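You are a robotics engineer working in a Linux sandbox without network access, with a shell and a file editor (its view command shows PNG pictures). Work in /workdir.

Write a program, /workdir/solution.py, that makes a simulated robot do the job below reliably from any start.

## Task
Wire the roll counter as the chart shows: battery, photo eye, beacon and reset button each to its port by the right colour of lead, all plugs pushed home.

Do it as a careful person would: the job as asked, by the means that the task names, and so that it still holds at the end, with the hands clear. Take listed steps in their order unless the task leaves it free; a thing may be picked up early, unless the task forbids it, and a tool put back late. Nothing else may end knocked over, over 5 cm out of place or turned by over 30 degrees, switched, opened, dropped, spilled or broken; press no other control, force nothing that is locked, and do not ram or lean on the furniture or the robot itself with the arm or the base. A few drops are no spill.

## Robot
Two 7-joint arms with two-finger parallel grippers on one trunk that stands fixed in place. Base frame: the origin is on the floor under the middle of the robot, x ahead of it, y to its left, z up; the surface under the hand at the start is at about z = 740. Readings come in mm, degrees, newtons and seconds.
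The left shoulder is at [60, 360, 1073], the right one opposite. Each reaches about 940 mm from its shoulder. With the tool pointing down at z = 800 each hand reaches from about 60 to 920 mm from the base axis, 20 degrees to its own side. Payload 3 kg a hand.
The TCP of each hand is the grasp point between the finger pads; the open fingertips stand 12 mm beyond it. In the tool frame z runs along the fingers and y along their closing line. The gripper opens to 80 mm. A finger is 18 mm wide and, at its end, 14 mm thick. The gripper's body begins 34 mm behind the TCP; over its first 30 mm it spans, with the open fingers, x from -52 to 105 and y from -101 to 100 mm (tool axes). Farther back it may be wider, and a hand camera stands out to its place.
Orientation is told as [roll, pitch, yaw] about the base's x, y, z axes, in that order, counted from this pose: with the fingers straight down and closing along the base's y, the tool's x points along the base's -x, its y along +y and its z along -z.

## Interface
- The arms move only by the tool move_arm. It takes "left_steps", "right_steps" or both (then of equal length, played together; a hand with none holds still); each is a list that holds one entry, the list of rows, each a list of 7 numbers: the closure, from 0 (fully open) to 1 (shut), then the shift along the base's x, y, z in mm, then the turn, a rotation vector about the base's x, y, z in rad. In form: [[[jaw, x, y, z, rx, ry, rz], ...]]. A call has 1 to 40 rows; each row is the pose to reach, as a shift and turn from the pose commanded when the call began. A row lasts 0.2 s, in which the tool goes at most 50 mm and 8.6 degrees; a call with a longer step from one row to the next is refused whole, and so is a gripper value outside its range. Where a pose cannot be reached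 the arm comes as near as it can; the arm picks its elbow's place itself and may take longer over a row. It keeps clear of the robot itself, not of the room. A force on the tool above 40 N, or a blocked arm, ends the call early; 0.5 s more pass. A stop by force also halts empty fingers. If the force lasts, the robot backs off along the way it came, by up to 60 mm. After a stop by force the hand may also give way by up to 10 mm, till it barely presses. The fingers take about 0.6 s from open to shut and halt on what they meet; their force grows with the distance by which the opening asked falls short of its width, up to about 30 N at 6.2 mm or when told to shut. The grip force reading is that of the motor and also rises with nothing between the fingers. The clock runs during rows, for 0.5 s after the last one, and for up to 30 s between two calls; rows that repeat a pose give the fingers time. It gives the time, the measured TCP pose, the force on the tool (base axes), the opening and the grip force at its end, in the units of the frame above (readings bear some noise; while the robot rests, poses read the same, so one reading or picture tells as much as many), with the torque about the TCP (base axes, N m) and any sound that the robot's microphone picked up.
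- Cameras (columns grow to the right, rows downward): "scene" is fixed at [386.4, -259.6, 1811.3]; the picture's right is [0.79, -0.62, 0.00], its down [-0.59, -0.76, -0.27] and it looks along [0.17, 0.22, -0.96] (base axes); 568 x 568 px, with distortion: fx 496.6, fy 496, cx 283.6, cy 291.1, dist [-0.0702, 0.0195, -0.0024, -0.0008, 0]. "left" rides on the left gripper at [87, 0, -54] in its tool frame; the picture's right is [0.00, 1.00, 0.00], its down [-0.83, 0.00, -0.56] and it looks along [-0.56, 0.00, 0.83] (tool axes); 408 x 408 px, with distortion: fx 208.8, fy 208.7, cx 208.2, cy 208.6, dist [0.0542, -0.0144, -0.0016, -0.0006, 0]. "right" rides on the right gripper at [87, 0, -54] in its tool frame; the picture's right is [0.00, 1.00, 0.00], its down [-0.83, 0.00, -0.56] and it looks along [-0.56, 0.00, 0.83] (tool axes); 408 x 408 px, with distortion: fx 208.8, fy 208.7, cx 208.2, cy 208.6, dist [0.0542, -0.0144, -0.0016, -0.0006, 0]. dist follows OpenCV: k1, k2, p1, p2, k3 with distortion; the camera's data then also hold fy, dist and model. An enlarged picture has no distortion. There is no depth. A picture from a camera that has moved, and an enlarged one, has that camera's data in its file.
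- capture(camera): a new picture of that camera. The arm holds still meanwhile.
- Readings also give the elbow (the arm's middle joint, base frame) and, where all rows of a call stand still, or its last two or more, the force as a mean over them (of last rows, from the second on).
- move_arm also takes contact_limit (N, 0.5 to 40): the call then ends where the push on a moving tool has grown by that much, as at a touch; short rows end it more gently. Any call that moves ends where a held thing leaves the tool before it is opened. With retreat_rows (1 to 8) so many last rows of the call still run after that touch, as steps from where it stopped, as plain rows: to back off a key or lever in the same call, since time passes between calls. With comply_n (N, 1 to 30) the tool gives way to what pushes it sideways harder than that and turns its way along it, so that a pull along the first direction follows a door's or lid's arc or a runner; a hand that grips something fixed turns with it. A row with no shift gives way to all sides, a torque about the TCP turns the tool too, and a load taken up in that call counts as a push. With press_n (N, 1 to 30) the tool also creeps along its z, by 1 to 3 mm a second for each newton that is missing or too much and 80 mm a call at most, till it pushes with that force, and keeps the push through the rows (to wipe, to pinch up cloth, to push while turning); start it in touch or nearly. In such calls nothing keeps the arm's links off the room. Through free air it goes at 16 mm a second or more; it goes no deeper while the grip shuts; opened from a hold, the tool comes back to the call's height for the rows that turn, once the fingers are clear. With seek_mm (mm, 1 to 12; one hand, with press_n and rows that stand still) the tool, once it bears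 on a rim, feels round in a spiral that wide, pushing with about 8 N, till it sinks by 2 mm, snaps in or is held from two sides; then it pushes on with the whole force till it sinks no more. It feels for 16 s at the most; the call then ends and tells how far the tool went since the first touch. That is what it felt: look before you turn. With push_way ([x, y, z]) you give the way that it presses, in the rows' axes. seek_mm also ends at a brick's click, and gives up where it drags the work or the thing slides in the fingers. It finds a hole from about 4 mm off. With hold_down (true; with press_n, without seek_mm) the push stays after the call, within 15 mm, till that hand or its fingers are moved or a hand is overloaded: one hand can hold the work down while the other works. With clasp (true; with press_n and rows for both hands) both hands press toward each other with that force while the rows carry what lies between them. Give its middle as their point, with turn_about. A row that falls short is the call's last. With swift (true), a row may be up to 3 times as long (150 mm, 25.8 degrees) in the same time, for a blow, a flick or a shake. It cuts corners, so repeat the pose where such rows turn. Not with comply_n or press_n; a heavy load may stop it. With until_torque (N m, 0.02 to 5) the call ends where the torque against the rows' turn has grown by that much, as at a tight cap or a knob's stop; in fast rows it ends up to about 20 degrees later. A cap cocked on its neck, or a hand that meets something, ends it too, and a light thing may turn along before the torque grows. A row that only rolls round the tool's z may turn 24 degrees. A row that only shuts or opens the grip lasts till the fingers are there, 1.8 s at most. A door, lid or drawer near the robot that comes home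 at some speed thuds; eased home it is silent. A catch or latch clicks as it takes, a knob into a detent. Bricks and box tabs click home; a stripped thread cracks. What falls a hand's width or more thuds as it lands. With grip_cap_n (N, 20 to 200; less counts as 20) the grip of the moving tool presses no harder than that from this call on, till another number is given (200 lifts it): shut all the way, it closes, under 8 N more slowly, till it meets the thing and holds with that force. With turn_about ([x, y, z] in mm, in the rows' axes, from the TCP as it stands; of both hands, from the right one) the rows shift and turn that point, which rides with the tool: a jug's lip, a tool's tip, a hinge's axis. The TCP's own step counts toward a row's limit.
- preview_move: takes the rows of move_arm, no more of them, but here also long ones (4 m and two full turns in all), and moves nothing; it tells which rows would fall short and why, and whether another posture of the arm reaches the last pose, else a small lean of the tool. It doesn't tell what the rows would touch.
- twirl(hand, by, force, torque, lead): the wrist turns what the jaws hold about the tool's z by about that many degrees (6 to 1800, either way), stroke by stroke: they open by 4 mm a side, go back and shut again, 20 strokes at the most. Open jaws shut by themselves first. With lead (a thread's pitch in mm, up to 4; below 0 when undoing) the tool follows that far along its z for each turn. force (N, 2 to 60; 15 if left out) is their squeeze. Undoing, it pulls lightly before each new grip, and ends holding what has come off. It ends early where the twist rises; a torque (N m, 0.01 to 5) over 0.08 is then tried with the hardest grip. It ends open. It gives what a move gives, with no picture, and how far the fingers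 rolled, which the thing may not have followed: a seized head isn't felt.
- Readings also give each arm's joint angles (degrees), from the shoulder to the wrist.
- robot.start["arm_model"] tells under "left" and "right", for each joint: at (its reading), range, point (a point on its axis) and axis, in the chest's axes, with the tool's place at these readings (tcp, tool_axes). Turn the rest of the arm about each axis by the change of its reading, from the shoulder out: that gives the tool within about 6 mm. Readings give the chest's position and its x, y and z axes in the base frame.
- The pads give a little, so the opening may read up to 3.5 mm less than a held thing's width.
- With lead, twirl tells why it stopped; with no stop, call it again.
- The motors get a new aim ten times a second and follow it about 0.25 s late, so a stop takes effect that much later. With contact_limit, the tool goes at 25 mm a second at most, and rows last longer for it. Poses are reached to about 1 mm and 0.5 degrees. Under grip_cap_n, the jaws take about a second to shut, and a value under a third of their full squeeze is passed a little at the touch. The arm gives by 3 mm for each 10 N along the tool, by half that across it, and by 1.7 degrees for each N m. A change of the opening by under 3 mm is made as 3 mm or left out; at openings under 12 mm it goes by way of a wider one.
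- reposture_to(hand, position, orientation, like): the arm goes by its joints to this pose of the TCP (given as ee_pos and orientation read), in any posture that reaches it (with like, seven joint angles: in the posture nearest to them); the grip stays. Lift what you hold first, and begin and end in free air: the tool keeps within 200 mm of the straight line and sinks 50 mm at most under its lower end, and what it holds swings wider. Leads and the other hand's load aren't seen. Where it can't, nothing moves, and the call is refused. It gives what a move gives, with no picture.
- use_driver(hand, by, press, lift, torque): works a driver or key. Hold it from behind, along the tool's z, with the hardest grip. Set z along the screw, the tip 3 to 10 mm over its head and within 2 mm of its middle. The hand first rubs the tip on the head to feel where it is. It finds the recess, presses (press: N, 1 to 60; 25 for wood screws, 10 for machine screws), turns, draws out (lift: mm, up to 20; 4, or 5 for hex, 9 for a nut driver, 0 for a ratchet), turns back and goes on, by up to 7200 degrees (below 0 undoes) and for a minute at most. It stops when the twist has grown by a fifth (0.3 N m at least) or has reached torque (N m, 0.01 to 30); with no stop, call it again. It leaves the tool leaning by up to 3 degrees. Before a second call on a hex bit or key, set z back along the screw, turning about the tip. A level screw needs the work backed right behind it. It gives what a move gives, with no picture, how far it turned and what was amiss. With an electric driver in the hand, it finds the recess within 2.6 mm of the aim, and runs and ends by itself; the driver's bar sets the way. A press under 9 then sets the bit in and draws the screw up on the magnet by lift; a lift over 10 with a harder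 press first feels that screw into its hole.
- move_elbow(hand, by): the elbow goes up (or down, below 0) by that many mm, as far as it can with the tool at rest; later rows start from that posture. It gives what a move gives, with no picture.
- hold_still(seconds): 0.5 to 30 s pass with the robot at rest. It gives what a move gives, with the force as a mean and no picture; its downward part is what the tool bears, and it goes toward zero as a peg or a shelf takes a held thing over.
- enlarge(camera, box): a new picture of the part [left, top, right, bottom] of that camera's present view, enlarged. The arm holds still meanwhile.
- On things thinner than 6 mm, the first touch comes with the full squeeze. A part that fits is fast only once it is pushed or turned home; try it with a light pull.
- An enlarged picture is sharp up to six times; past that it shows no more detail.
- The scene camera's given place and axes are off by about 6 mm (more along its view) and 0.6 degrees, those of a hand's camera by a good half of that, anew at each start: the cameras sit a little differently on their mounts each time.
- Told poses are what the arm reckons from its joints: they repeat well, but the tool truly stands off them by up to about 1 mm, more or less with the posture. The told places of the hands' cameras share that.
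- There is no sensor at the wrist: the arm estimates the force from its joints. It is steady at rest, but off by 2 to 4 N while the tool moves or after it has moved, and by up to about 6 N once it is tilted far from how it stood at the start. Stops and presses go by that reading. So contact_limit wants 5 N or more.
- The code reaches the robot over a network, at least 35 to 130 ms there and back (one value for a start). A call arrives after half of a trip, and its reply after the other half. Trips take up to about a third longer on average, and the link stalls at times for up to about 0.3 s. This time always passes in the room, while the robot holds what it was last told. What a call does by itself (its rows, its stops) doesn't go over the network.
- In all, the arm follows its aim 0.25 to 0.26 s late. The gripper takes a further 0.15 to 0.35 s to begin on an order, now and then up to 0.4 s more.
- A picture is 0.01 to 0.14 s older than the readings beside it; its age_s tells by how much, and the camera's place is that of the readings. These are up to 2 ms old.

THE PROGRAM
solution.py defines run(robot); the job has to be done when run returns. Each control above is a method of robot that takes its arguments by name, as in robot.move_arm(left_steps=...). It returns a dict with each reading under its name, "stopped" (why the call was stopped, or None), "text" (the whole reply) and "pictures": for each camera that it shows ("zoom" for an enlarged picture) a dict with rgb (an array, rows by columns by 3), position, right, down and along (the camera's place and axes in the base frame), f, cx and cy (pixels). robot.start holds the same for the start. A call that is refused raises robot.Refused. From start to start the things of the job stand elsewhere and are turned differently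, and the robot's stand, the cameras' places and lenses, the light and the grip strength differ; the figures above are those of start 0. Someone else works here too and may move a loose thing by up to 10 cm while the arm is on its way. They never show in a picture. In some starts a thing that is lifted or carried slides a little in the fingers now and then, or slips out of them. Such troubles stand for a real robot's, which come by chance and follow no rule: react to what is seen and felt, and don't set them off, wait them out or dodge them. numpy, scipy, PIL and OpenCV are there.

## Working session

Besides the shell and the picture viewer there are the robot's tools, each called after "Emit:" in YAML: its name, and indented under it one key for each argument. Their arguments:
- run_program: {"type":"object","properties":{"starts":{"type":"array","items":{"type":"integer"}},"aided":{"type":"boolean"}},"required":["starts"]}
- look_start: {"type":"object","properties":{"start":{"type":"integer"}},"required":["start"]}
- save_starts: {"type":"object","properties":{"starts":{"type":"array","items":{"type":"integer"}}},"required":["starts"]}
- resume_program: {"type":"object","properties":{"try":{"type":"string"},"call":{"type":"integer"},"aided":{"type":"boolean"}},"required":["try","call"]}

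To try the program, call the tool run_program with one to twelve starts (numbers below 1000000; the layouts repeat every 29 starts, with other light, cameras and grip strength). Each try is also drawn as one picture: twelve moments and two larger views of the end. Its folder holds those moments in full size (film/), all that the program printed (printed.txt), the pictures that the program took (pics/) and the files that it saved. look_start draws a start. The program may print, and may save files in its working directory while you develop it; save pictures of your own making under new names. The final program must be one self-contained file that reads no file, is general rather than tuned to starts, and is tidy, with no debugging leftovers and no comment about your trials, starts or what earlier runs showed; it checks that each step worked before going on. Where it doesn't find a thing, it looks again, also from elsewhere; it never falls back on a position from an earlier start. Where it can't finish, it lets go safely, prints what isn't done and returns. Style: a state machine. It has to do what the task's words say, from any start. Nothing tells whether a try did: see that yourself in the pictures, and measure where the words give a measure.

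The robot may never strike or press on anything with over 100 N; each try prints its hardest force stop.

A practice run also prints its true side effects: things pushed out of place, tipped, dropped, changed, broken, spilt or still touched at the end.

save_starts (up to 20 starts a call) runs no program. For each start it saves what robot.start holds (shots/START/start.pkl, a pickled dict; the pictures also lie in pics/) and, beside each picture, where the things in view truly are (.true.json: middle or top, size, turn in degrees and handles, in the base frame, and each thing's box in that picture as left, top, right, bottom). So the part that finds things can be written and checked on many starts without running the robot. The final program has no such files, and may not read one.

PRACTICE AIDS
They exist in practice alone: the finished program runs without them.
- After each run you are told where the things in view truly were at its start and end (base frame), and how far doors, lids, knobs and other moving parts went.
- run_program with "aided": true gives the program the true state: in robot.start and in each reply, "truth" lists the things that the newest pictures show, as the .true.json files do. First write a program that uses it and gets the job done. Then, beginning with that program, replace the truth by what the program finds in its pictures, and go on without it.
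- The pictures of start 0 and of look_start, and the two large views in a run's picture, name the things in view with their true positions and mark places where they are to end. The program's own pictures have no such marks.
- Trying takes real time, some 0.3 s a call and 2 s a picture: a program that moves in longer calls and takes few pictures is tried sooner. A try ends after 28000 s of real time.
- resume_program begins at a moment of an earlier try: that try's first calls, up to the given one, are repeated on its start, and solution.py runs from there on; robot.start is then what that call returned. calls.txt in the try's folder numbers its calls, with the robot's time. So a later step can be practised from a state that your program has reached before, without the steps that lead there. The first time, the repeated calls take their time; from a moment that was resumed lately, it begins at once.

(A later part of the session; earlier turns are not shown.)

```bash
cd /workdir; cat src/b_row.py; echo ------; cat dev/lib.py; echo -----; cat dev/base.py; echo ----; cat dev/mont.py; ls dev runs shots | head -100
```

```text
# ---------------------------------------------------------------- the row of boxes

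# Coloured patches of the boxes: hue, hue tolerance, least saturation, points on them.
LANDMARKS = (
    (47, 10, 0.45, np.r_[lattice([5, 18], [123, 143, 163], [76]), lattice([0], [123, 143, 163], [8, 25, 50])]),
    (140, 28, 0.35, np.r_[lattice([4, 58], [-197, -249], [76]), lattice([0], [-197, -223, -249], [8, 25, 50])]),
    (28, 10, 0.62, np.r_[lattice([22, 33, 44], [-154, -143, -132], [120]), lattice([16], [-150, -136], [95, 110])]))
SOCKET_POINTS = np.array([[0, y, SOCKET_HEIGHT] for y in SOCKETS.values()])


def row_frame(x, y, yaw, z=TABLE_HEIGHT):
    return pose_from([x, y, z, 0, 0, yaw])


def place_all(points, candidates):
    """Row points in the base frame, for each candidate (x, y, yaw) of the row."""
    turns = Rotation.from_euler("z", candidates[:, 2], degrees=True).as_matrix()
    origins = np.c_[candidates[:, :2], np.full(len(candidates), TABLE_HEIGHT)]
    return np.einsum("nij,kj->nki", turns, points) + origins[:, None]


def guess_row(views):
    """Rough (x, y, yaw) of the row from its colours, and how many of the patches were seen."""
    maps = []
    for view in views:
        hue, sat, val = cv2.split(cv2.cvtColor(blur(view.rgb, 0.8), cv2.COLOR_RGB2HSV))
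        maps.append([blur((abs(wrap(hue - h)) < width) & (sat > least) & (val > 0.1), 2)
                     for h, width, least, _ in LANDMARKS])

    def best(candidates):
        scores = np.zeros((len(LANDMARKS), len(candidates)))
        for k, landmark in enumerate(LANDMARKS):
            points = place_all(landmark[3], candidates)
            for view, colour in zip(views, maps):
                scores[k] += sample(colour[k], view.project(points)).mean(1)
        i = np.sqrt(scores).sum(0).argmax()
        return candidates[i], int((scores[:, i] > 0.35).sum())

    rough, _ = best(lattice(np.arange(540, 920, 16), np.arange(-240, 241, 16), np.arange(-20, 21, 4)))
    return best(rough + lattice(np.arange(-15, 16, 3), np.arange(-15, 16, 3), np.arange(-4, 4.1, 1)))


def find_holes(view):
    """Centres of the small dark spots that stand alone in a picture."""
    grey = blur(view.rgb.max(2), 0.7)
    response = np.zeros_like(grey)
    size = np.zeros(grey.shape, int)
    for radius in (3, 5, 7, 10):
        ring = cv2.circle(np.zeros((2 * radius + 1,) * 2, np.uint8), (radius, radius), radius, 1)
        around = cv2.erode(grey, ring)
        contrast = (around - grey) / (around + 0.05)
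        size[contrast > response + 0.05] = radius
        response = np.maximum(response, contrast)
    peaks = (response > 0.25) & (response == cv2.dilate(response, np.ones((9, 9))))
    holes = []
    for v, u in zip(*np.nonzero(peaks)):
        r = int(size[v, u]) + 1
        offsets = lattice(np.arange(-r, r + 1), np.arange(-r, r + 1))
        offsets = offsets[np.hypot(*offsets.T) <= r]
        centre = np.array([u, v], float)
        for _ in range(3):
            patch = sample(grey, (centre + offsets)[None])[0]
            weight = np.maximum(0.75 * np.percentile(patch, 60) + 0.25 * patch.min() - patch, 0) + 1e-9
            centre += weight @ offsets / weight.sum()
        if view.inside(centre, r + 2):
            holes.append(centre)
    return np.array(holes).reshape(-1, 2)


def calibrate(views, rough):
    """Fits the row's pose and the error of one hand's camera mount to the sockets it has seen.

    Returns the row's frame and the mount's correction, or None where too few sockets fit.
    """
    holes = [find_holes(view) for view in views]
    if any(len(h) == 0 for h in holes):
        return None
    trees = [spatial.cKDTree(h) for h in holes]
    candidates = rough + lattice(np.arange(-24, 25, 4), np.arange(-21, 22, 3), np.arange(-4, 4.1, 1))
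    points = place_all(SOCKET_POINTS, candidates)
    score = sum(np.exp(-(tree.query(view.project(points))[0] / 8) ** 2).sum(1) for view, tree in zip(views, trees))
    x = np.r_[candidates[score.argmax()], TABLE_HEIGHT, np.zeros(6)]

    def predict(x):
        sockets, mount = row_frame(*x[:4]).apply(SOCKET_POINTS), pose_from(x[4:])
        return np.concatenate([view.project(sockets, view.pose @ mount) for view in views])

    def residuals(x, seen, used):
        prior = (x[3:] - np.r_[TABLE_HEIGHT, np.zeros(6)]) / np.r_[1.0, 2.5, 2.5, 4.5, [0.25] * 3]
        return np.r_[(predict(x) - seen)[used].ravel() / 0.3, prior]

    for gate in (12, 5, 2.5):
        expected = predict(x).reshape(len(views), -1, 2)
        seen = np.concatenate([h[tree.query(e)[1]] for h, tree, e in zip(holes, trees, expected)])
        used = np.linalg.norm(seen - expected.reshape(-1, 2), axis=1) < gate
        if used.sum() < 3 * len(views):
            return None
        x = optimize.least_squares(residuals, x, loss="soft_l1", args=(seen, used)).x
    calibrate.debug = (x, seen, used, predict(x))
    return row_frame(*x[:4]), pose_from(x[4:])
------
import sys, glob, json, os, pickle, numpy as np, cv2, time
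src=''.join(open(f).read() for f in sorted(glob.glob('/workdir/src/[a-z]_*.py')))
exec(compile(src,'core','exec'),globals())
def pic(f):
    f=f.replace('.png','').replace('.json','')
    d=json.load(open(f+'.json')); d['rgb']=cv2.imread(f+'.png')[...,::-1].copy(); return d
def pics(run,cam): return [pic(f) for f in sorted(glob.glob(f'{run}/pics/*_{cam}.png'))]
def truth0(layout):
    T={}
    for c in ['scene','left','right']:
        for t in json.load(open(f'/workdir/shots/{layout%29}/pics/000_{c}.true.json'))['things']: T[(t['name'],tuple(t['centre']))]=t
    return list(T.values())
def show(f,ims,cols):
    ims=[(np.clip(i,0,1)*255).astype(np.uint8) if i.dtype!=np.uint8 else i for i in ims]
    ims=[np.dstack([i]*3) if i.ndim==2 else i for i in ims]
    H=max(i.shape[0] for i in ims); W=max(i.shape[1] for i in ims)
    ims=[np.pad(i,((0,H-i.shape[0]+2),(0,W-i.shape[1]+2),(0,0))) for i in ims]
    while len(ims)%cols: ims.append(np.zeros_like(ims[0]))
    cv2.imwrite(f,np.vstack([np.hstack(ims[i:i+cols]) for i in range(0,len(ims),cols)])[...,::-1])
np.set_printoptions(precision=2,suppress=True,linewidth=200)
-----
import numpy as np, cv2, pickle
from scipy.spatial.transform import Rotation as Rot
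R0 = np.diag([-1.0, 1.0, -1.0])
def rot(rpy): return Rot.from_euler('xyz', rpy, degrees=True).as_matrix() @ R0
class A:
    def __init__(s, robot):
        s.r = robot; s.last = robot.start
        s.cmd = {h: s.pose(h) for h in ('left','right')}
        s.jaw = {'left':0.0,'right':0.0}
        s.n=0
    def pose(s,h): return np.array(s.last[h+'_ee_pos'],float), rot(s.last[h+'_orientation'])
    def go(s,h,p,R=None,jaw=None,step=40,hold=0,**kw):
        p0,Rr=s.cmd[h]
        if R is None: R=Rr
        p=np.array(p,float)
        if jaw is not None: s.jaw[h]=jaw
        rv=Rot.from_matrix(R@Rr.T).as_rotvec()
        n=int(max(1,np.ceil(np.linalg.norm(p-p0)/step),np.ceil(np.linalg.norm(rv)/0.13)))
        rows=[[s.jaw[h],*((p-p0)*k/n),*(rv*k/n)] for k in range(1,n+1)]
        rows+= [rows[-1]]*hold
        s.last=s.r.move_arm(**{h+'_steps':[[[float(x) for x in r] for r in rows]]},**kw)
        s.cmd[h]=(p,R) if not s.last['stopped'] else s.pose(h)
        L=s.last
        print(h,'go',np.round(p,1),'->',L[h+'_ee_pos'],L[h+'_orientation'],'F',L[h+'_contact_force'],'w',L[h+'_width'],'t',L['time'],L['stopped'],list(L.get('pictures',{})))
        return L
    def cap(s,c):
        r=s.r.capture(camera=c); return r['pictures'][c]
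    def zoom(s,c,box):
        r=s.r.enlarge(camera=c,box=[int(b) for b in box]); return r['pictures']['zoom']
def proj(pic,P):
    R=np.array([pic['right'],pic['down'],pic['along']]); q=R@(np.array(P,float)-pic['position'])
    return np.array([pic['cx']+pic['f']*q[0]/q[2],pic['cy']+pic['f']*q[1]/q[2]])
def campose(a,h):
    p,R=a.pose(h)
    return dict(position=p+R@[87,0,-54],right=R@[0,1,0],down=R@[-.826,0,-.563],along=R@[-.563,0,.826],f=208.8,cx=208.2,cy=208.6)
def zoomat(a,h,P,half=34):
    u,v=proj(campose(a,h),P)
    return a.zoom(h,[u-half,v-half,u+half,v+half])
def truth(L,name):
    for t in L.get('truth',[]):
        if name in t['name']: print('   TRUTH',t)
def U(deg): return np.array([np.cos(np.radians(deg)),np.sin(np.radians(deg)),0])
PIN=dict(red=10,yellow=14,blue=14,green=30)
def plugs(robot,col):
    r=robot.capture(camera='scene'); out=[]
    for t in r['truth']:
        if t['name']==col+' plug':
            out.append((np.array(t['centre'])+U(t['yaw']+90)*(20-PIN[col]/2),t['yaw']+90)); print('   T',col,t['centre'],t['yaw']+90,t['tilt'])
    return out
def brief(L,h):
    print('   ',[l for l in L['text'].split('\n') if 'heard' in l or 'went' in l or 'stopped' in l],L[h+'_ee_pos'],L[h+'_orientation'])
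def pick(a,h,sh,yaw):
    G=sh-24*U(yaw)+[0,0,8]; R=rot([0,-25,yaw])
    a.go(h,G+[0,0,130],R,jaw=0.6); a.go(h,G+[0,0,15],R); a.go(h,G,R,contact_limit=8); a.go(h,G,R,jaw=1,hold=1)
    a.go(h,G+[0,0,80],R)
def insert(a,h,b,col,y0=0):
    S=np.array([711,b+y0,780.]); R=rot([0,-25,0]); T=S+[-24,0,8]
    a.go(h,T+[-PIN[col]-25,0,45],R); a.go(h,T+[-PIN[col]-5,0,0],R)
    a.go(h,T+[-PIN[col]+4,0,0],R,contact_limit=6)
    L=a.r.move_arm(**{h+'_steps':[[[1,0,0,0,0,0,0]]*5]},press_n=22,seek_mm=4,push_way=[1,0,0]); brief(L,h); a.last=L; a.cmd[h]=a.pose(h)
    a.go(h,a.cmd[h][0],jaw=0.7,hold=1); a.go(h,a.cmd[h][0]+[-10,0,90])
def go2(a,tg,jaw=0):
    n=1; D={}
    for h,(p,R) in tg.items():
        p0,R0_=a.cmd[h]; rv=Rot.from_matrix(R@R0_.T).as_rotvec(); D[h]=np.r_[np.array(p)-p0,rv]
        n=max(n,int(np.ceil(np.linalg.norm(D[h][:3])/48)),int(np.ceil(np.linalg.norm(rv)/.145)))
    kw={h+'_steps':[[[jaw,*map(float,D[h]*min(k,n)/n)] for k in range(1,n+2)]] for h in tg}
    a.last=L=a.r.move_arm(**kw)
    for h,(p,R) in tg.items():
        a.cmd[h]=(np.array(p,float),R); print(h,np.round(p),L[h+'_ee_pos'],L[h+'_orientation'],L['stopped'],L['time'])
----
import sys, cv2, numpy as np, glob
out=sys.argv[1]; cols=int(sys.argv[2]); size=int(sys.argv[3]); files=sys.argv[4:]
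ims=[]
for f in files:
    im=cv2.imread(f)
    if ('scene' not in f) and ('film' not in f) and ('noflip' not in out): im=im[::-1,::-1].copy()
    im=cv2.resize(im,(size,size),interpolation=cv2.INTER_CUBIC)
    cv2.putText(im,f.split('/')[-1][:-4],(4,16),0,0.5,(0,255,255),1)
    ims.append(im)
while len(ims)%cols: ims.append(np.zeros_like(ims[0]))
cv2.imwrite(out,np.vstack([np.hstack(ims[i:i+cols]) for i in range(0,len(ims),cols)]))
dev:
base.py
cal.pkl
cam.py
lib.py
mont.py
rect.py
row0.py
rows.pkl
t1.py
t2.py
t3.py
t4.py
t5.py
t6.py

runs:
002_start1
004_start0
005_start0
006_start0
007_start0
008_start29
008_start30
008_start31
008_start32
008_start33
008_start34
008_start35
008_start36
008_start37
008_start38
008_start39
008_start40

shots:
0
1
10
11
12
13
14
15
16
17
18
19
2
20
21
22
23
24
25
26
27
28
3
4
5
6
7
8
9
```

```bash
cd /workdir; cat solution.py; cat dev/rect.py; cat dev/t6.py; ls runs/008_start29 runs/008_start29/pics; head -c 1500 shots/0/pics/000_scene.true.json; python3 dev/mont.py view/m1.png 4 400 runs/008_start29/pics/*_left.png runs/008_start29/pics/*_right.png
```

```text
import numpy as np, cv2, pickle
from scipy.spatial.transform import Rotation as Rot
R0 = np.diag([-1.0, 1.0, -1.0])
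def rot(rpy): return Rot.from_euler('xyz', rpy, degrees=True).as_matrix() @ R0
class A:
    def __init__(s, robot):
        s.r = robot; s.last = robot.start
        s.cmd = {h: s.pose(h) for h in ('left','right')}
        s.jaw = {'left':0.0,'right':0.0}
        s.n=0
    def pose(s,h): return np.array(s.last[h+'_ee_pos'],float), rot(s.last[h+'_orientation'])
    def go(s,h,p,R=None,jaw=None,step=40,hold=0,**kw):
        p0,Rr=s.cmd[h]
        if R is None: R=Rr
        p=np.array(p,float)
        if jaw is not None: s.jaw[h]=jaw
        rv=Rot.from_matrix(R@Rr.T).as_rotvec()
        n=int(max(1,np.ceil(np.linalg.norm(p-p0)/step),np.ceil(np.linalg.norm(rv)/0.13)))
        rows=[[s.jaw[h],*((p-p0)*k/n),*(rv*k/n)] for k in range(1,n+1)]
        rows+= [rows[-1]]*hold
        s.last=s.r.move_arm(**{h+'_steps':[[[float(x) for x in r] for r in rows]]},**kw)
        s.cmd[h]=(p,R) if not s.last['stopped'] else s.pose(h)
        L=s.last
        print(h,'go',np.round(p,1),'->',L[h+'_ee_pos'],L[h+'_orientation'],'F',L[h+'_contact_force'],'w',L[h+'_width'],'t',L['time'],L['stopped'],list(L.get('pictures',{})))
        return L
    def cap(s,c):
        r=s.r.capture(camera=c); return r['pictures'][c]
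    def zoom(s,c,box):
        r=s.r.enlarge(camera=c,box=[int(b) for b in box]); return r['pictures']['zoom']
def proj(pic,P):
    R=np.array([pic['right'],pic['down'],pic['along']]); q=R@(np.array(P,float)-pic['position'])
    return np.array([pic['cx']+pic['f']*q[0]/q[2],pic['cy']+pic['f']*q[1]/q[2]])
def campose(a,h):
    p,R=a.pose(h)
    return dict(position=p+R@[87,0,-54],right=R@[0,1,0],down=R@[-.826,0,-.563],along=R@[-.563,0,.826],f=208.8,cx=208.2,cy=208.6)
def zoomat(a,h,P,half=34):
    u,v=proj(campose(a,h),P)
    return a.zoom(h,[u-half,v-half,u+half,v+half])
def truth(L,name):
    for t in L.get('truth',[]):
        if name in t['name']: print('   TRUTH',t)
def U(deg): return np.array([np.cos(np.radians(deg)),np.sin(np.radians(deg)),0])
PIN=dict(red=10,yellow=14,blue=14,green=30)
def plugs(robot,col):
    r=robot.capture(camera='scene'); out=[]
    for t in r['truth']:
        if t['name']==col+' plug':
            out.append((np.array(t['centre'])+U(t['yaw']+90)*(20-PIN[col]/2),t['yaw']+90)); print('   T',col,t['centre'],t['yaw']+90,t['tilt'])
    return out
def brief(L,h):
    print('   ',[l for l in L['text'].split('\n') if 'heard' in l or 'went' in l or 'stopped' in l],L[h+'_ee_pos'],L[h+'_orientation'])
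def pick(a,h,sh,yaw):
    G=sh-24*U(yaw)+[0,0,8]; R=rot([0,-25,yaw])
    a.go(h,G+[0,0,130],R,jaw=0.6); a.go(h,G+[0,0,15],R); a.go(h,G,R,contact_limit=8); a.go(h,G,R,jaw=1,hold=1)
    a.go(h,G+[0,0,80],R)
def insert(a,h,b,col,y0=0):
    S=np.array([711,b+y0,780.]); R=rot([0,-25,0]); T=S+[-24,0,8]
    a.go(h,T+[-PIN[col]-25,0,45],R); a.go(h,T+[-PIN[col]-5,0,0],R)
    a.go(h,T+[-PIN[col]+4,0,0],R,contact_limit=6)
    L=a.r.move_arm(**{h+'_steps':[[[1,0,0,0,0,0,0]]*5]},press_n=22,seek_mm=4,push_way=[1,0,0]); brief(L,h); a.last=L; a.cmd[h]=a.pose(h)
    a.go(h,a.cmd[h][0],jaw=0.7,hold=1); a.go(h,a.cmd[h][0]+[-10,0,90])
def go2(a,tg,jaw=0):
    n=1; D={}
    for h,(p,R) in tg.items():
        p0,R0_=a.cmd[h]; rv=Rot.from_matrix(R@R0_.T).as_rotvec(); D[h]=np.r_[np.array(p)-p0,rv]
        n=max(n,int(np.ceil(np.linalg.norm(D[h][:3])/48)),int(np.ceil(np.linalg.norm(rv)/.145)))
    kw={h+'_steps':[[[jaw,*map(float,D[h]*min(k,n)/n)] for k in range(1,n+2)]] for h in tg}
    a.last=L=a.r.move_arm(**kw)
    for h,(p,R) in tg.items():
        a.cmd[h]=(np.array(p,float),R); print(h,np.round(p),L[h+'_ee_pos'],L[h+'_orientation'],L['stopped'],L['time'])
import numpy as np, cv2, json
class Cam:
    def __init__(s,d):
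        s.p=np.array(d['position'],float)
        R=np.array([d['right'],d['down'],d['along']],float).T
        u,_,vt=np.linalg.svd(R); s.R=u@vt
        s.K=np.array([[d['f'],0,d['cx']],[0,d.get('fy',d['f']),d['cy']],[0,0,1.]])
        s.D=np.array(d.get('dist',[0,0,0,0,0]),float)
        s.rgb=d.get('rgb')
    def ray(s,uv):
        n=cv2.undistortPoints(np.array(uv,float).reshape(-1,1,2),s.K,s.D).reshape(-1,2)
        r=np.c_[n,np.ones(len(n))]@s.R.T
        return r/np.linalg.norm(r,axis=1,keepdims=True)
    def proj(s,P):
        q=(np.array(P,float).reshape(-1,3)-s.p)@s.R
        return cv2.projectPoints(q,np.zeros(3),np.zeros(3),s.K,s.D)[0].reshape(-1,2)
    def plane(s,uv,n,d):
        r=s.ray(uv); n=np.array(n,float)
        t=(d-s.p@n)/(r@n); return s.p+r*t[:,None]
def load(f):
    d=json.load(open(f+'.json')); d['rgb']=cv2.imread(f+'.png')[...,::-1].copy(); return Cam(d)
def tri(obs):
    A=np.zeros((3,3));b=np.zeros(3)
    for c,uv in obs:
        r=c.ray(uv)[0];M=np.eye(3)-np.outer(r,r);A+=M;b+=M@c.p
    return np.linalg.solve(A,b)
import pickle
def classes(rgb):
    f=cv2.GaussianBlur(rgb.astype(np.float32)/255,(0,0),0.8)
    hsv=cv2.cvtColor(f,cv2.COLOR_RGB2HSV); H,S,V=hsv[...,0],hsv[...,1],hsv[...,2]
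    def hue(c,w): return np.abs((H-c+180)%360-180)<w
    return dict(yellow=hue(47,10)&(S>.55)&(V>.25),orange=hue(28,10)&(S>.7)&(V>.45),green=hue(140,28)&(S>.35)&(V>.1))
def grid(a,b,h): return np.array(np.meshgrid(a,b,h)).reshape(3,-1).T.astype(float)
PTS=dict(yellow=np.r_[grid([5,18],[123,143,163],[76]),grid([0],[123,143,163],[8,25,50])],
  green=np.r_[grid([4,58],[-197,-249],[76]),grid([0],[-197,-223,-249],[8,25,50])],
  orange=np.r_[grid([22,33,44],[-154,-143,-132],[120]),grid([16],[-150,-136],[95,110])])
def score(cams,maps,poses):
    c,s=np.cos(poses[:,2]),np.sin(poses[:,2]); tot=np.zeros(len(poses))
    for cam,m in zip(cams,maps):
        for k,P in PTS.items():
            X=poses[:,0,None]+c[:,None]*P[:,0]-s[:,None]*P[:,1]; Y=poses[:,1,None]+s[:,None]*P[:,0]+c[:,None]*P[:,1]
            q=(np.stack([X,Y,740+P[:,2]+0*X],-1)-cam.p)@cam.R
            x,y=q[...,0]/q[...,2],q[...,1]/q[...,2]; r2=np.minimum(x*x+y*y,3); g=1+cam.D[0]*r2+cam.D[1]*r2*r2
            u=(cam.K[0,0]*x*g+cam.K[0,2]).astype(np.float32); v=(cam.K[1,1]*y*g+cam.K[1,2]).astype(np.float32)
            tot+=cv2.remap(m[k],u,v,cv2.INTER_LINEAR).mean(1)
    return tot
def find(cams):
    maps=[{k:cv2.GaussianBlur(v.astype(np.float32),(0,0),2) for k,v in classes(c.rgb).items()} for c in cams]
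    P=grid(np.arange(560,900,12),np.arange(-200,200,12),np.radians(np.arange(-20,21,3)))
    sc=score(cams,maps,P); b=P[sc.argmax()]
    P=b+grid(np.arange(-12,13,2),np.arange(-12,13,2),np.radians(np.arange(-3,3.1,.5)))
    sc=score(cams,maps,P); return P[sc.argmax()],sc.max()
def run(robot):
    a=A(robot)
    b,sc=find([Cam(p) for p in robot.start['pictures'].values()]); print('row',b,sc)
    def view(av,bv,h,pitch,yaw,same=False):
        go2(a,{hd:([b[0]+av,b[1]+s*bv,740+h],rot([0,pitch,yaw*(1 if same else s)])) for hd,s in (('left',1),('right',-1))})
        a.cap('left'); a.cap('right')
    view(-90,190,170,5,20)
    view(-80,160,100,-25,0)
    view(-70,170,110,-20,-35)
    view(-110,330,250,0,0)
    view(50,400,230,-5,0)
import sys; sys.path.insert(0,'dev')
from cam import *
def rect(c,O,U,V,ur,vr,s,grid=10):
    # picture resampled on the plane O+u*U+v*V ; u to the right, v up
    us=np.arange(ur[0],ur[1],1/s); vs=np.arange(vr[1],vr[0],-1/s)
    uu,vv=np.meshgrid(us,vs)
    P=np.array(O,float)+uu[...,None]*np.array(U,float)+vv[...,None]*np.array(V,float)
    q=c.proj(P.reshape(-1,3)).reshape(*uu.shape,2).astype(np.float32)
    im=cv2.remap(c.rgb,q[...,0],q[...,1],cv2.INTER_CUBIC)
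    im=(255*(im/255.)**0.7).astype(np.uint8)
    o=im.copy()
    for u in range(int(np.ceil(ur[0]/grid))*grid,ur[1],grid):
        x=int((u-ur[0])*s); cv2.line(o,(x,0),(x,im.shape[0]),(0,255,255),1)
    for v in range(int(np.ceil(vr[0]/grid))*grid,vr[1],grid):
        y=int((vr[1]-v)*s); cv2.line(o,(0,y),(im.shape[1],y),(0,255,255),1)
    im=cv2.addWeighted(im,.75,o,.25,0)
    for u in range(int(np.ceil(ur[0]/grid/2))*grid*2,ur[1],grid*2):
        cv2.putText(im,str(u),(int((u-ur[0])*s)-8,12),0,0.4,(255,0,255),1)
    for v in range(int(np.ceil(vr[0]/grid/2))*grid*2,vr[1],grid*2):
        cv2.putText(im,str(v),(0,int((vr[1]-v)*s)+4),0,0.4,(255,0,255),1)
    return im
def save(f,ims):
    H=max(i.shape[0] for i in ims)
    cv2.imwrite(f,np.hstack([np.pad(i,((0,H-i.shape[0]),(0,4),(0,0))) for i in ims])[...,::-1])
exec(open('dev/lib.py').read())
CAL=pickle.load(open('dev/cal.pkl','rb'))
def V(s,h,k):
    c=CAL[s,h]; return View(pics(f'runs/008_start{s}',h)[k],Pose(c[0],c[1]),Pose(c[2],c[3]))
def tri(obs,x0): return optimize.least_squares(lambda p:np.concatenate([v.project(p)-q for v,q in obs]),x0).x
def m(x,y): return np.array([407.5-((x%360)+.5)*408/360,407.5-((y%360)+.5)*408/360])
print('board low left',tri([(V(40,'left',4),m(1306,113)),(V(40,'left',5),m(1720,141)),(V(40,'left',1),m(209,37))],[200,200,70]))
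print('board low right',tri([(V(36,'right',4),m(1207,813)),(V(36,'right',5),m(1509,861))],[200,-200,70]))
print('foot',tri([(V(40,'left',5),m(1727,180)),(V(40,'left',1),m(224,88))],[200,200,0]))
def S(s,y): return View(pickle.load(open(f'shots/{s}/start.pkl','rb'))['pictures']['scene'],row_frame(710,y,0))
print('top left',tri([(S(0,0),[404,9]),(S(18,-100),[171,123]),(S(16,50),[663-568,746-568]),(S(19,0),[805-568,38])],[300,200,300]))
print('top right',tri([(S(18,-100),[367,117]),(S(19,0),[994-568,99]),(S(1,-100),[1032-568,172]),(S(14,-100),[1638-1136,154])],[300,-200,300]))
print('tube',tri([(S(18,-100),[460,163]),(S(19,0),[1087-568,194]),(S(10,0),[907-568,807-568])],[300,-200,0]))
runs/008_start29:
calls.txt
film
film.png
pics
printed.txt
solution.py

runs/008_start29/pics:
000_left.json
000_left.png
000_right.json
000_right.png
000_scene.json
000_scene.png
002_left.json
002_left.png
003_right.json
003_right.png
005_left.json
005_left.png
006_right.json
006_right.png
009_left.json
009_left.png
010_right.json
010_right.png
012_left.json
012_left.png
013_right.json
013_right.png
015_left.json
015_left.png
016_right.json
016_right.png
{"time_s": 0.0, "things": [{"name": "blue lead", "centre": [622.0, -419.0, 743.0], "corners": [[547.0, -433.0, 742.0], [711.0, -447.0, 747.0], [714.0, -403.0, 747.0], [558.0, -389.0, 742.0]], "top_z": 747.0, "box": [384, 387, 457, 451]}, {"name": "blue plug", "centre": [739.0, -404.0, 747.0], "size": [14.0, 14.0, 54.0], "yaw": -94.0, "tilt": 90, "foot_top_z": [740.0, 754.0], "box": [443, 373, 463, 389]}, {"name": "blue plug", "centre": [736.0, -448.0, 747.0], "size": [14.0, 14.0, 54.0], "yaw": -94.0, "tilt": 90, "foot_top_z": [740.0, 754.0], "box": [456, 389, 476, 405]}, {"name": "red lead", "centre": [738.0, 289.0, 744.0], "corners": [[664.0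, 286.0, 742.0], [829.0, 253.0, 747.0], [825.0, 297.0, 747.0], [667.0, 322.0, 744.0]], "top_z": 747.0, "box": [224, 136, 295, 177]}, {"name": "red plug", "centre": [848.0, 299.0, 747.0], "size": [14.0, 14.0, 50.0], "yaw": -85.0, "tilt": 90, "foot_top_z": [740.0, 754.0], "box": [282, 124, 297, 138]}, {"name": "red plug", "centre": [852.0, 255.0, 747.0], "size": [14.0, 14.0, 50.0], "yaw": -85.0, "tilt": 90, "foot_top_z": [740.0, 754.0], "box": [294, 135, 310, 148]}, {"name": "green lead", "centre": [719.0, -290.0, 743.0], "corners": [[642.0, -292.0, 742.0], [798.0, -336.0, 747.0], [814.0, -295.0, 747.0], [660.0, -252.0, 742.0]], "top_z": 747.0, "box": [377, 320, 451, 370]}, {"name": "green plug", "centre": [845.0, -308.0, 747.0], "size": [14.0, 14.0, 70.0], "yaw": -112.0, "tilt": 90, "foot_top_z": [740.0, 754.0], "box": [443, 312, 472, 323]
```

View /workdir/view/m1.png

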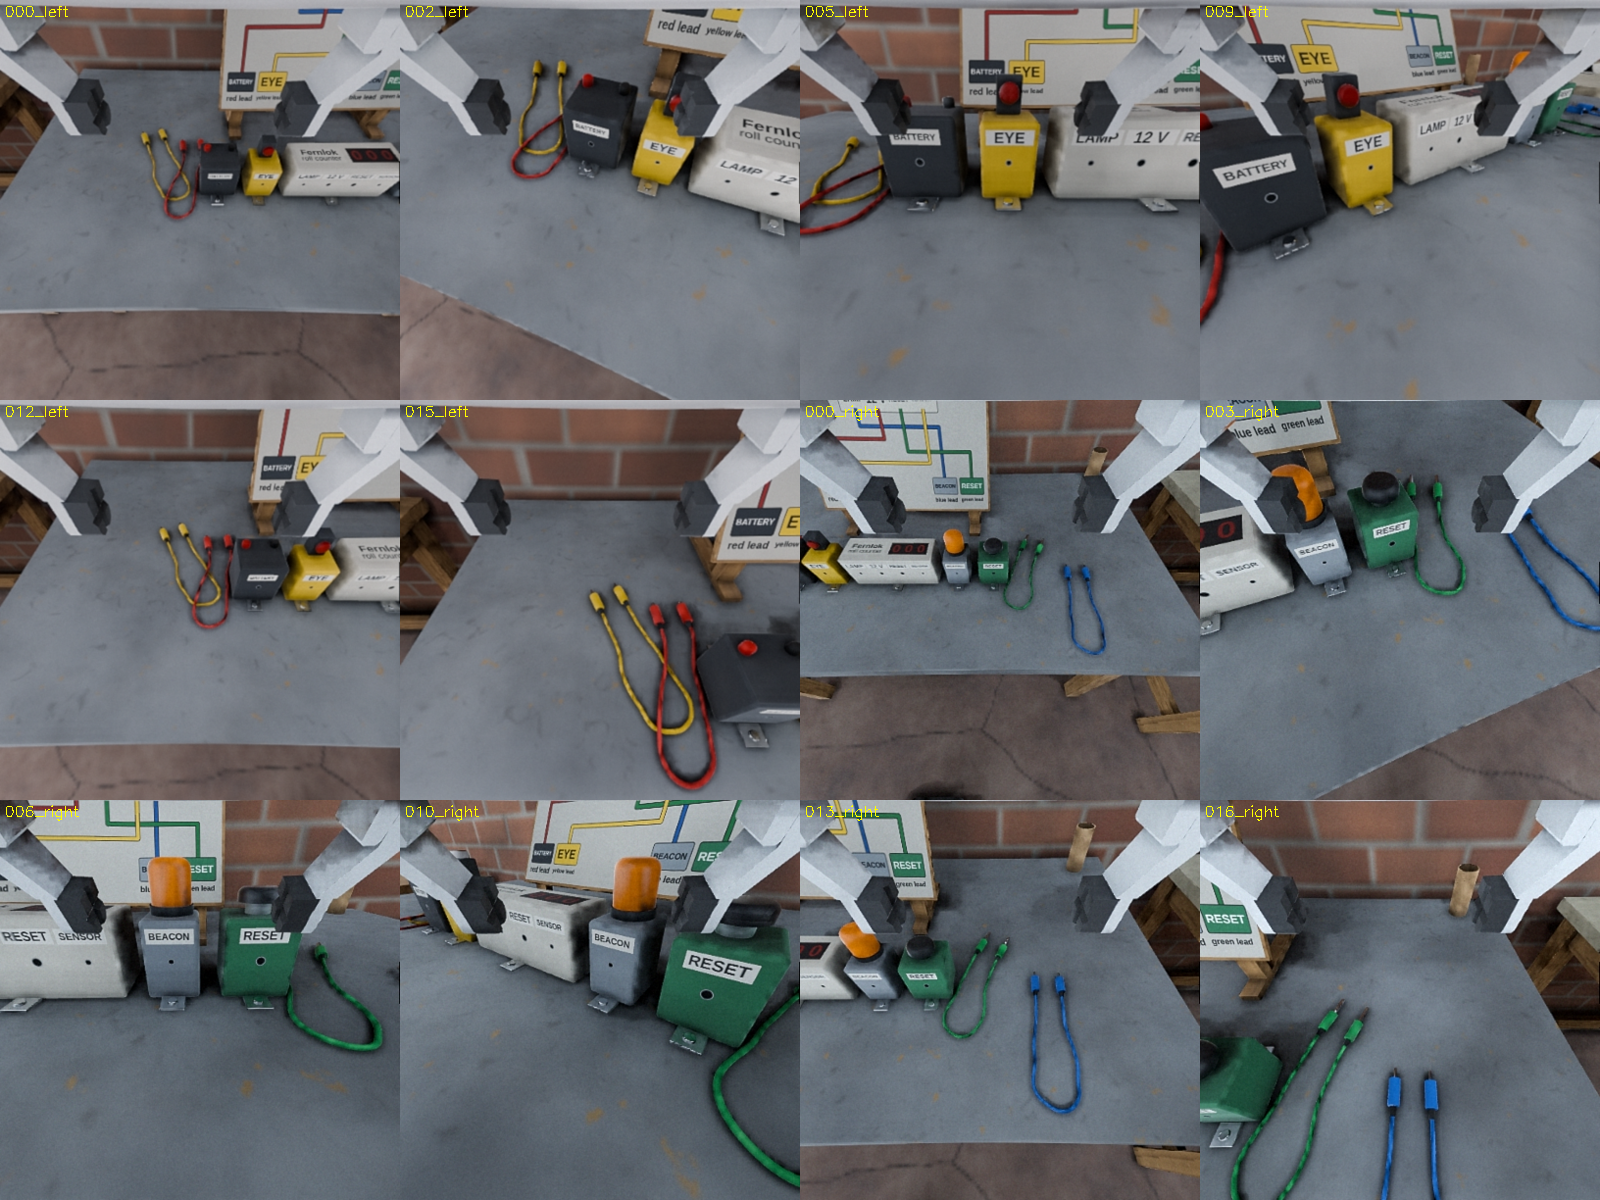

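```bash
cd /workdir; ls runs/005_start0/pics/*.png runs/006_start0/pics/*.png runs/007_start0/pics/*.png | xargs -n1 basename | tr '\n' ' '; python3 dev/mont.py view/m1.png 5 320 $(ls runs/005_start0/pics/*zoom*.png runs/006_start0/pics/*zoom*.png | head -15)
```

```text
000_left.png 000_right.png 000_scene.png 004_left.png 005_zoom.png 007_zoom.png 008_zoom.png 011_zoom.png 016_left.png 017_zoom.png 021_left.png 022_zoom.png 025_right.png 026_zoom.png 030_right.png 031_zoom.png 035_right.png 036_zoom.png 000_left.png 000_right.png 000_scene.png 006_right.png 008_right.png 010_right.png 013_right.png 014_zoom.png 015_scene.png 018_right.png 019_scene.png 021_right.png 022_left.png 023_zoom.png 025_zoom.png 028_zoom.png 030_zoom.png 032_zoom.png 033_right.png 036_right.png 037_scene.png 042_scene.png 050_left.png 053_left.png 054_right.png 063_right.png 066_right.png 068_right.png 
```

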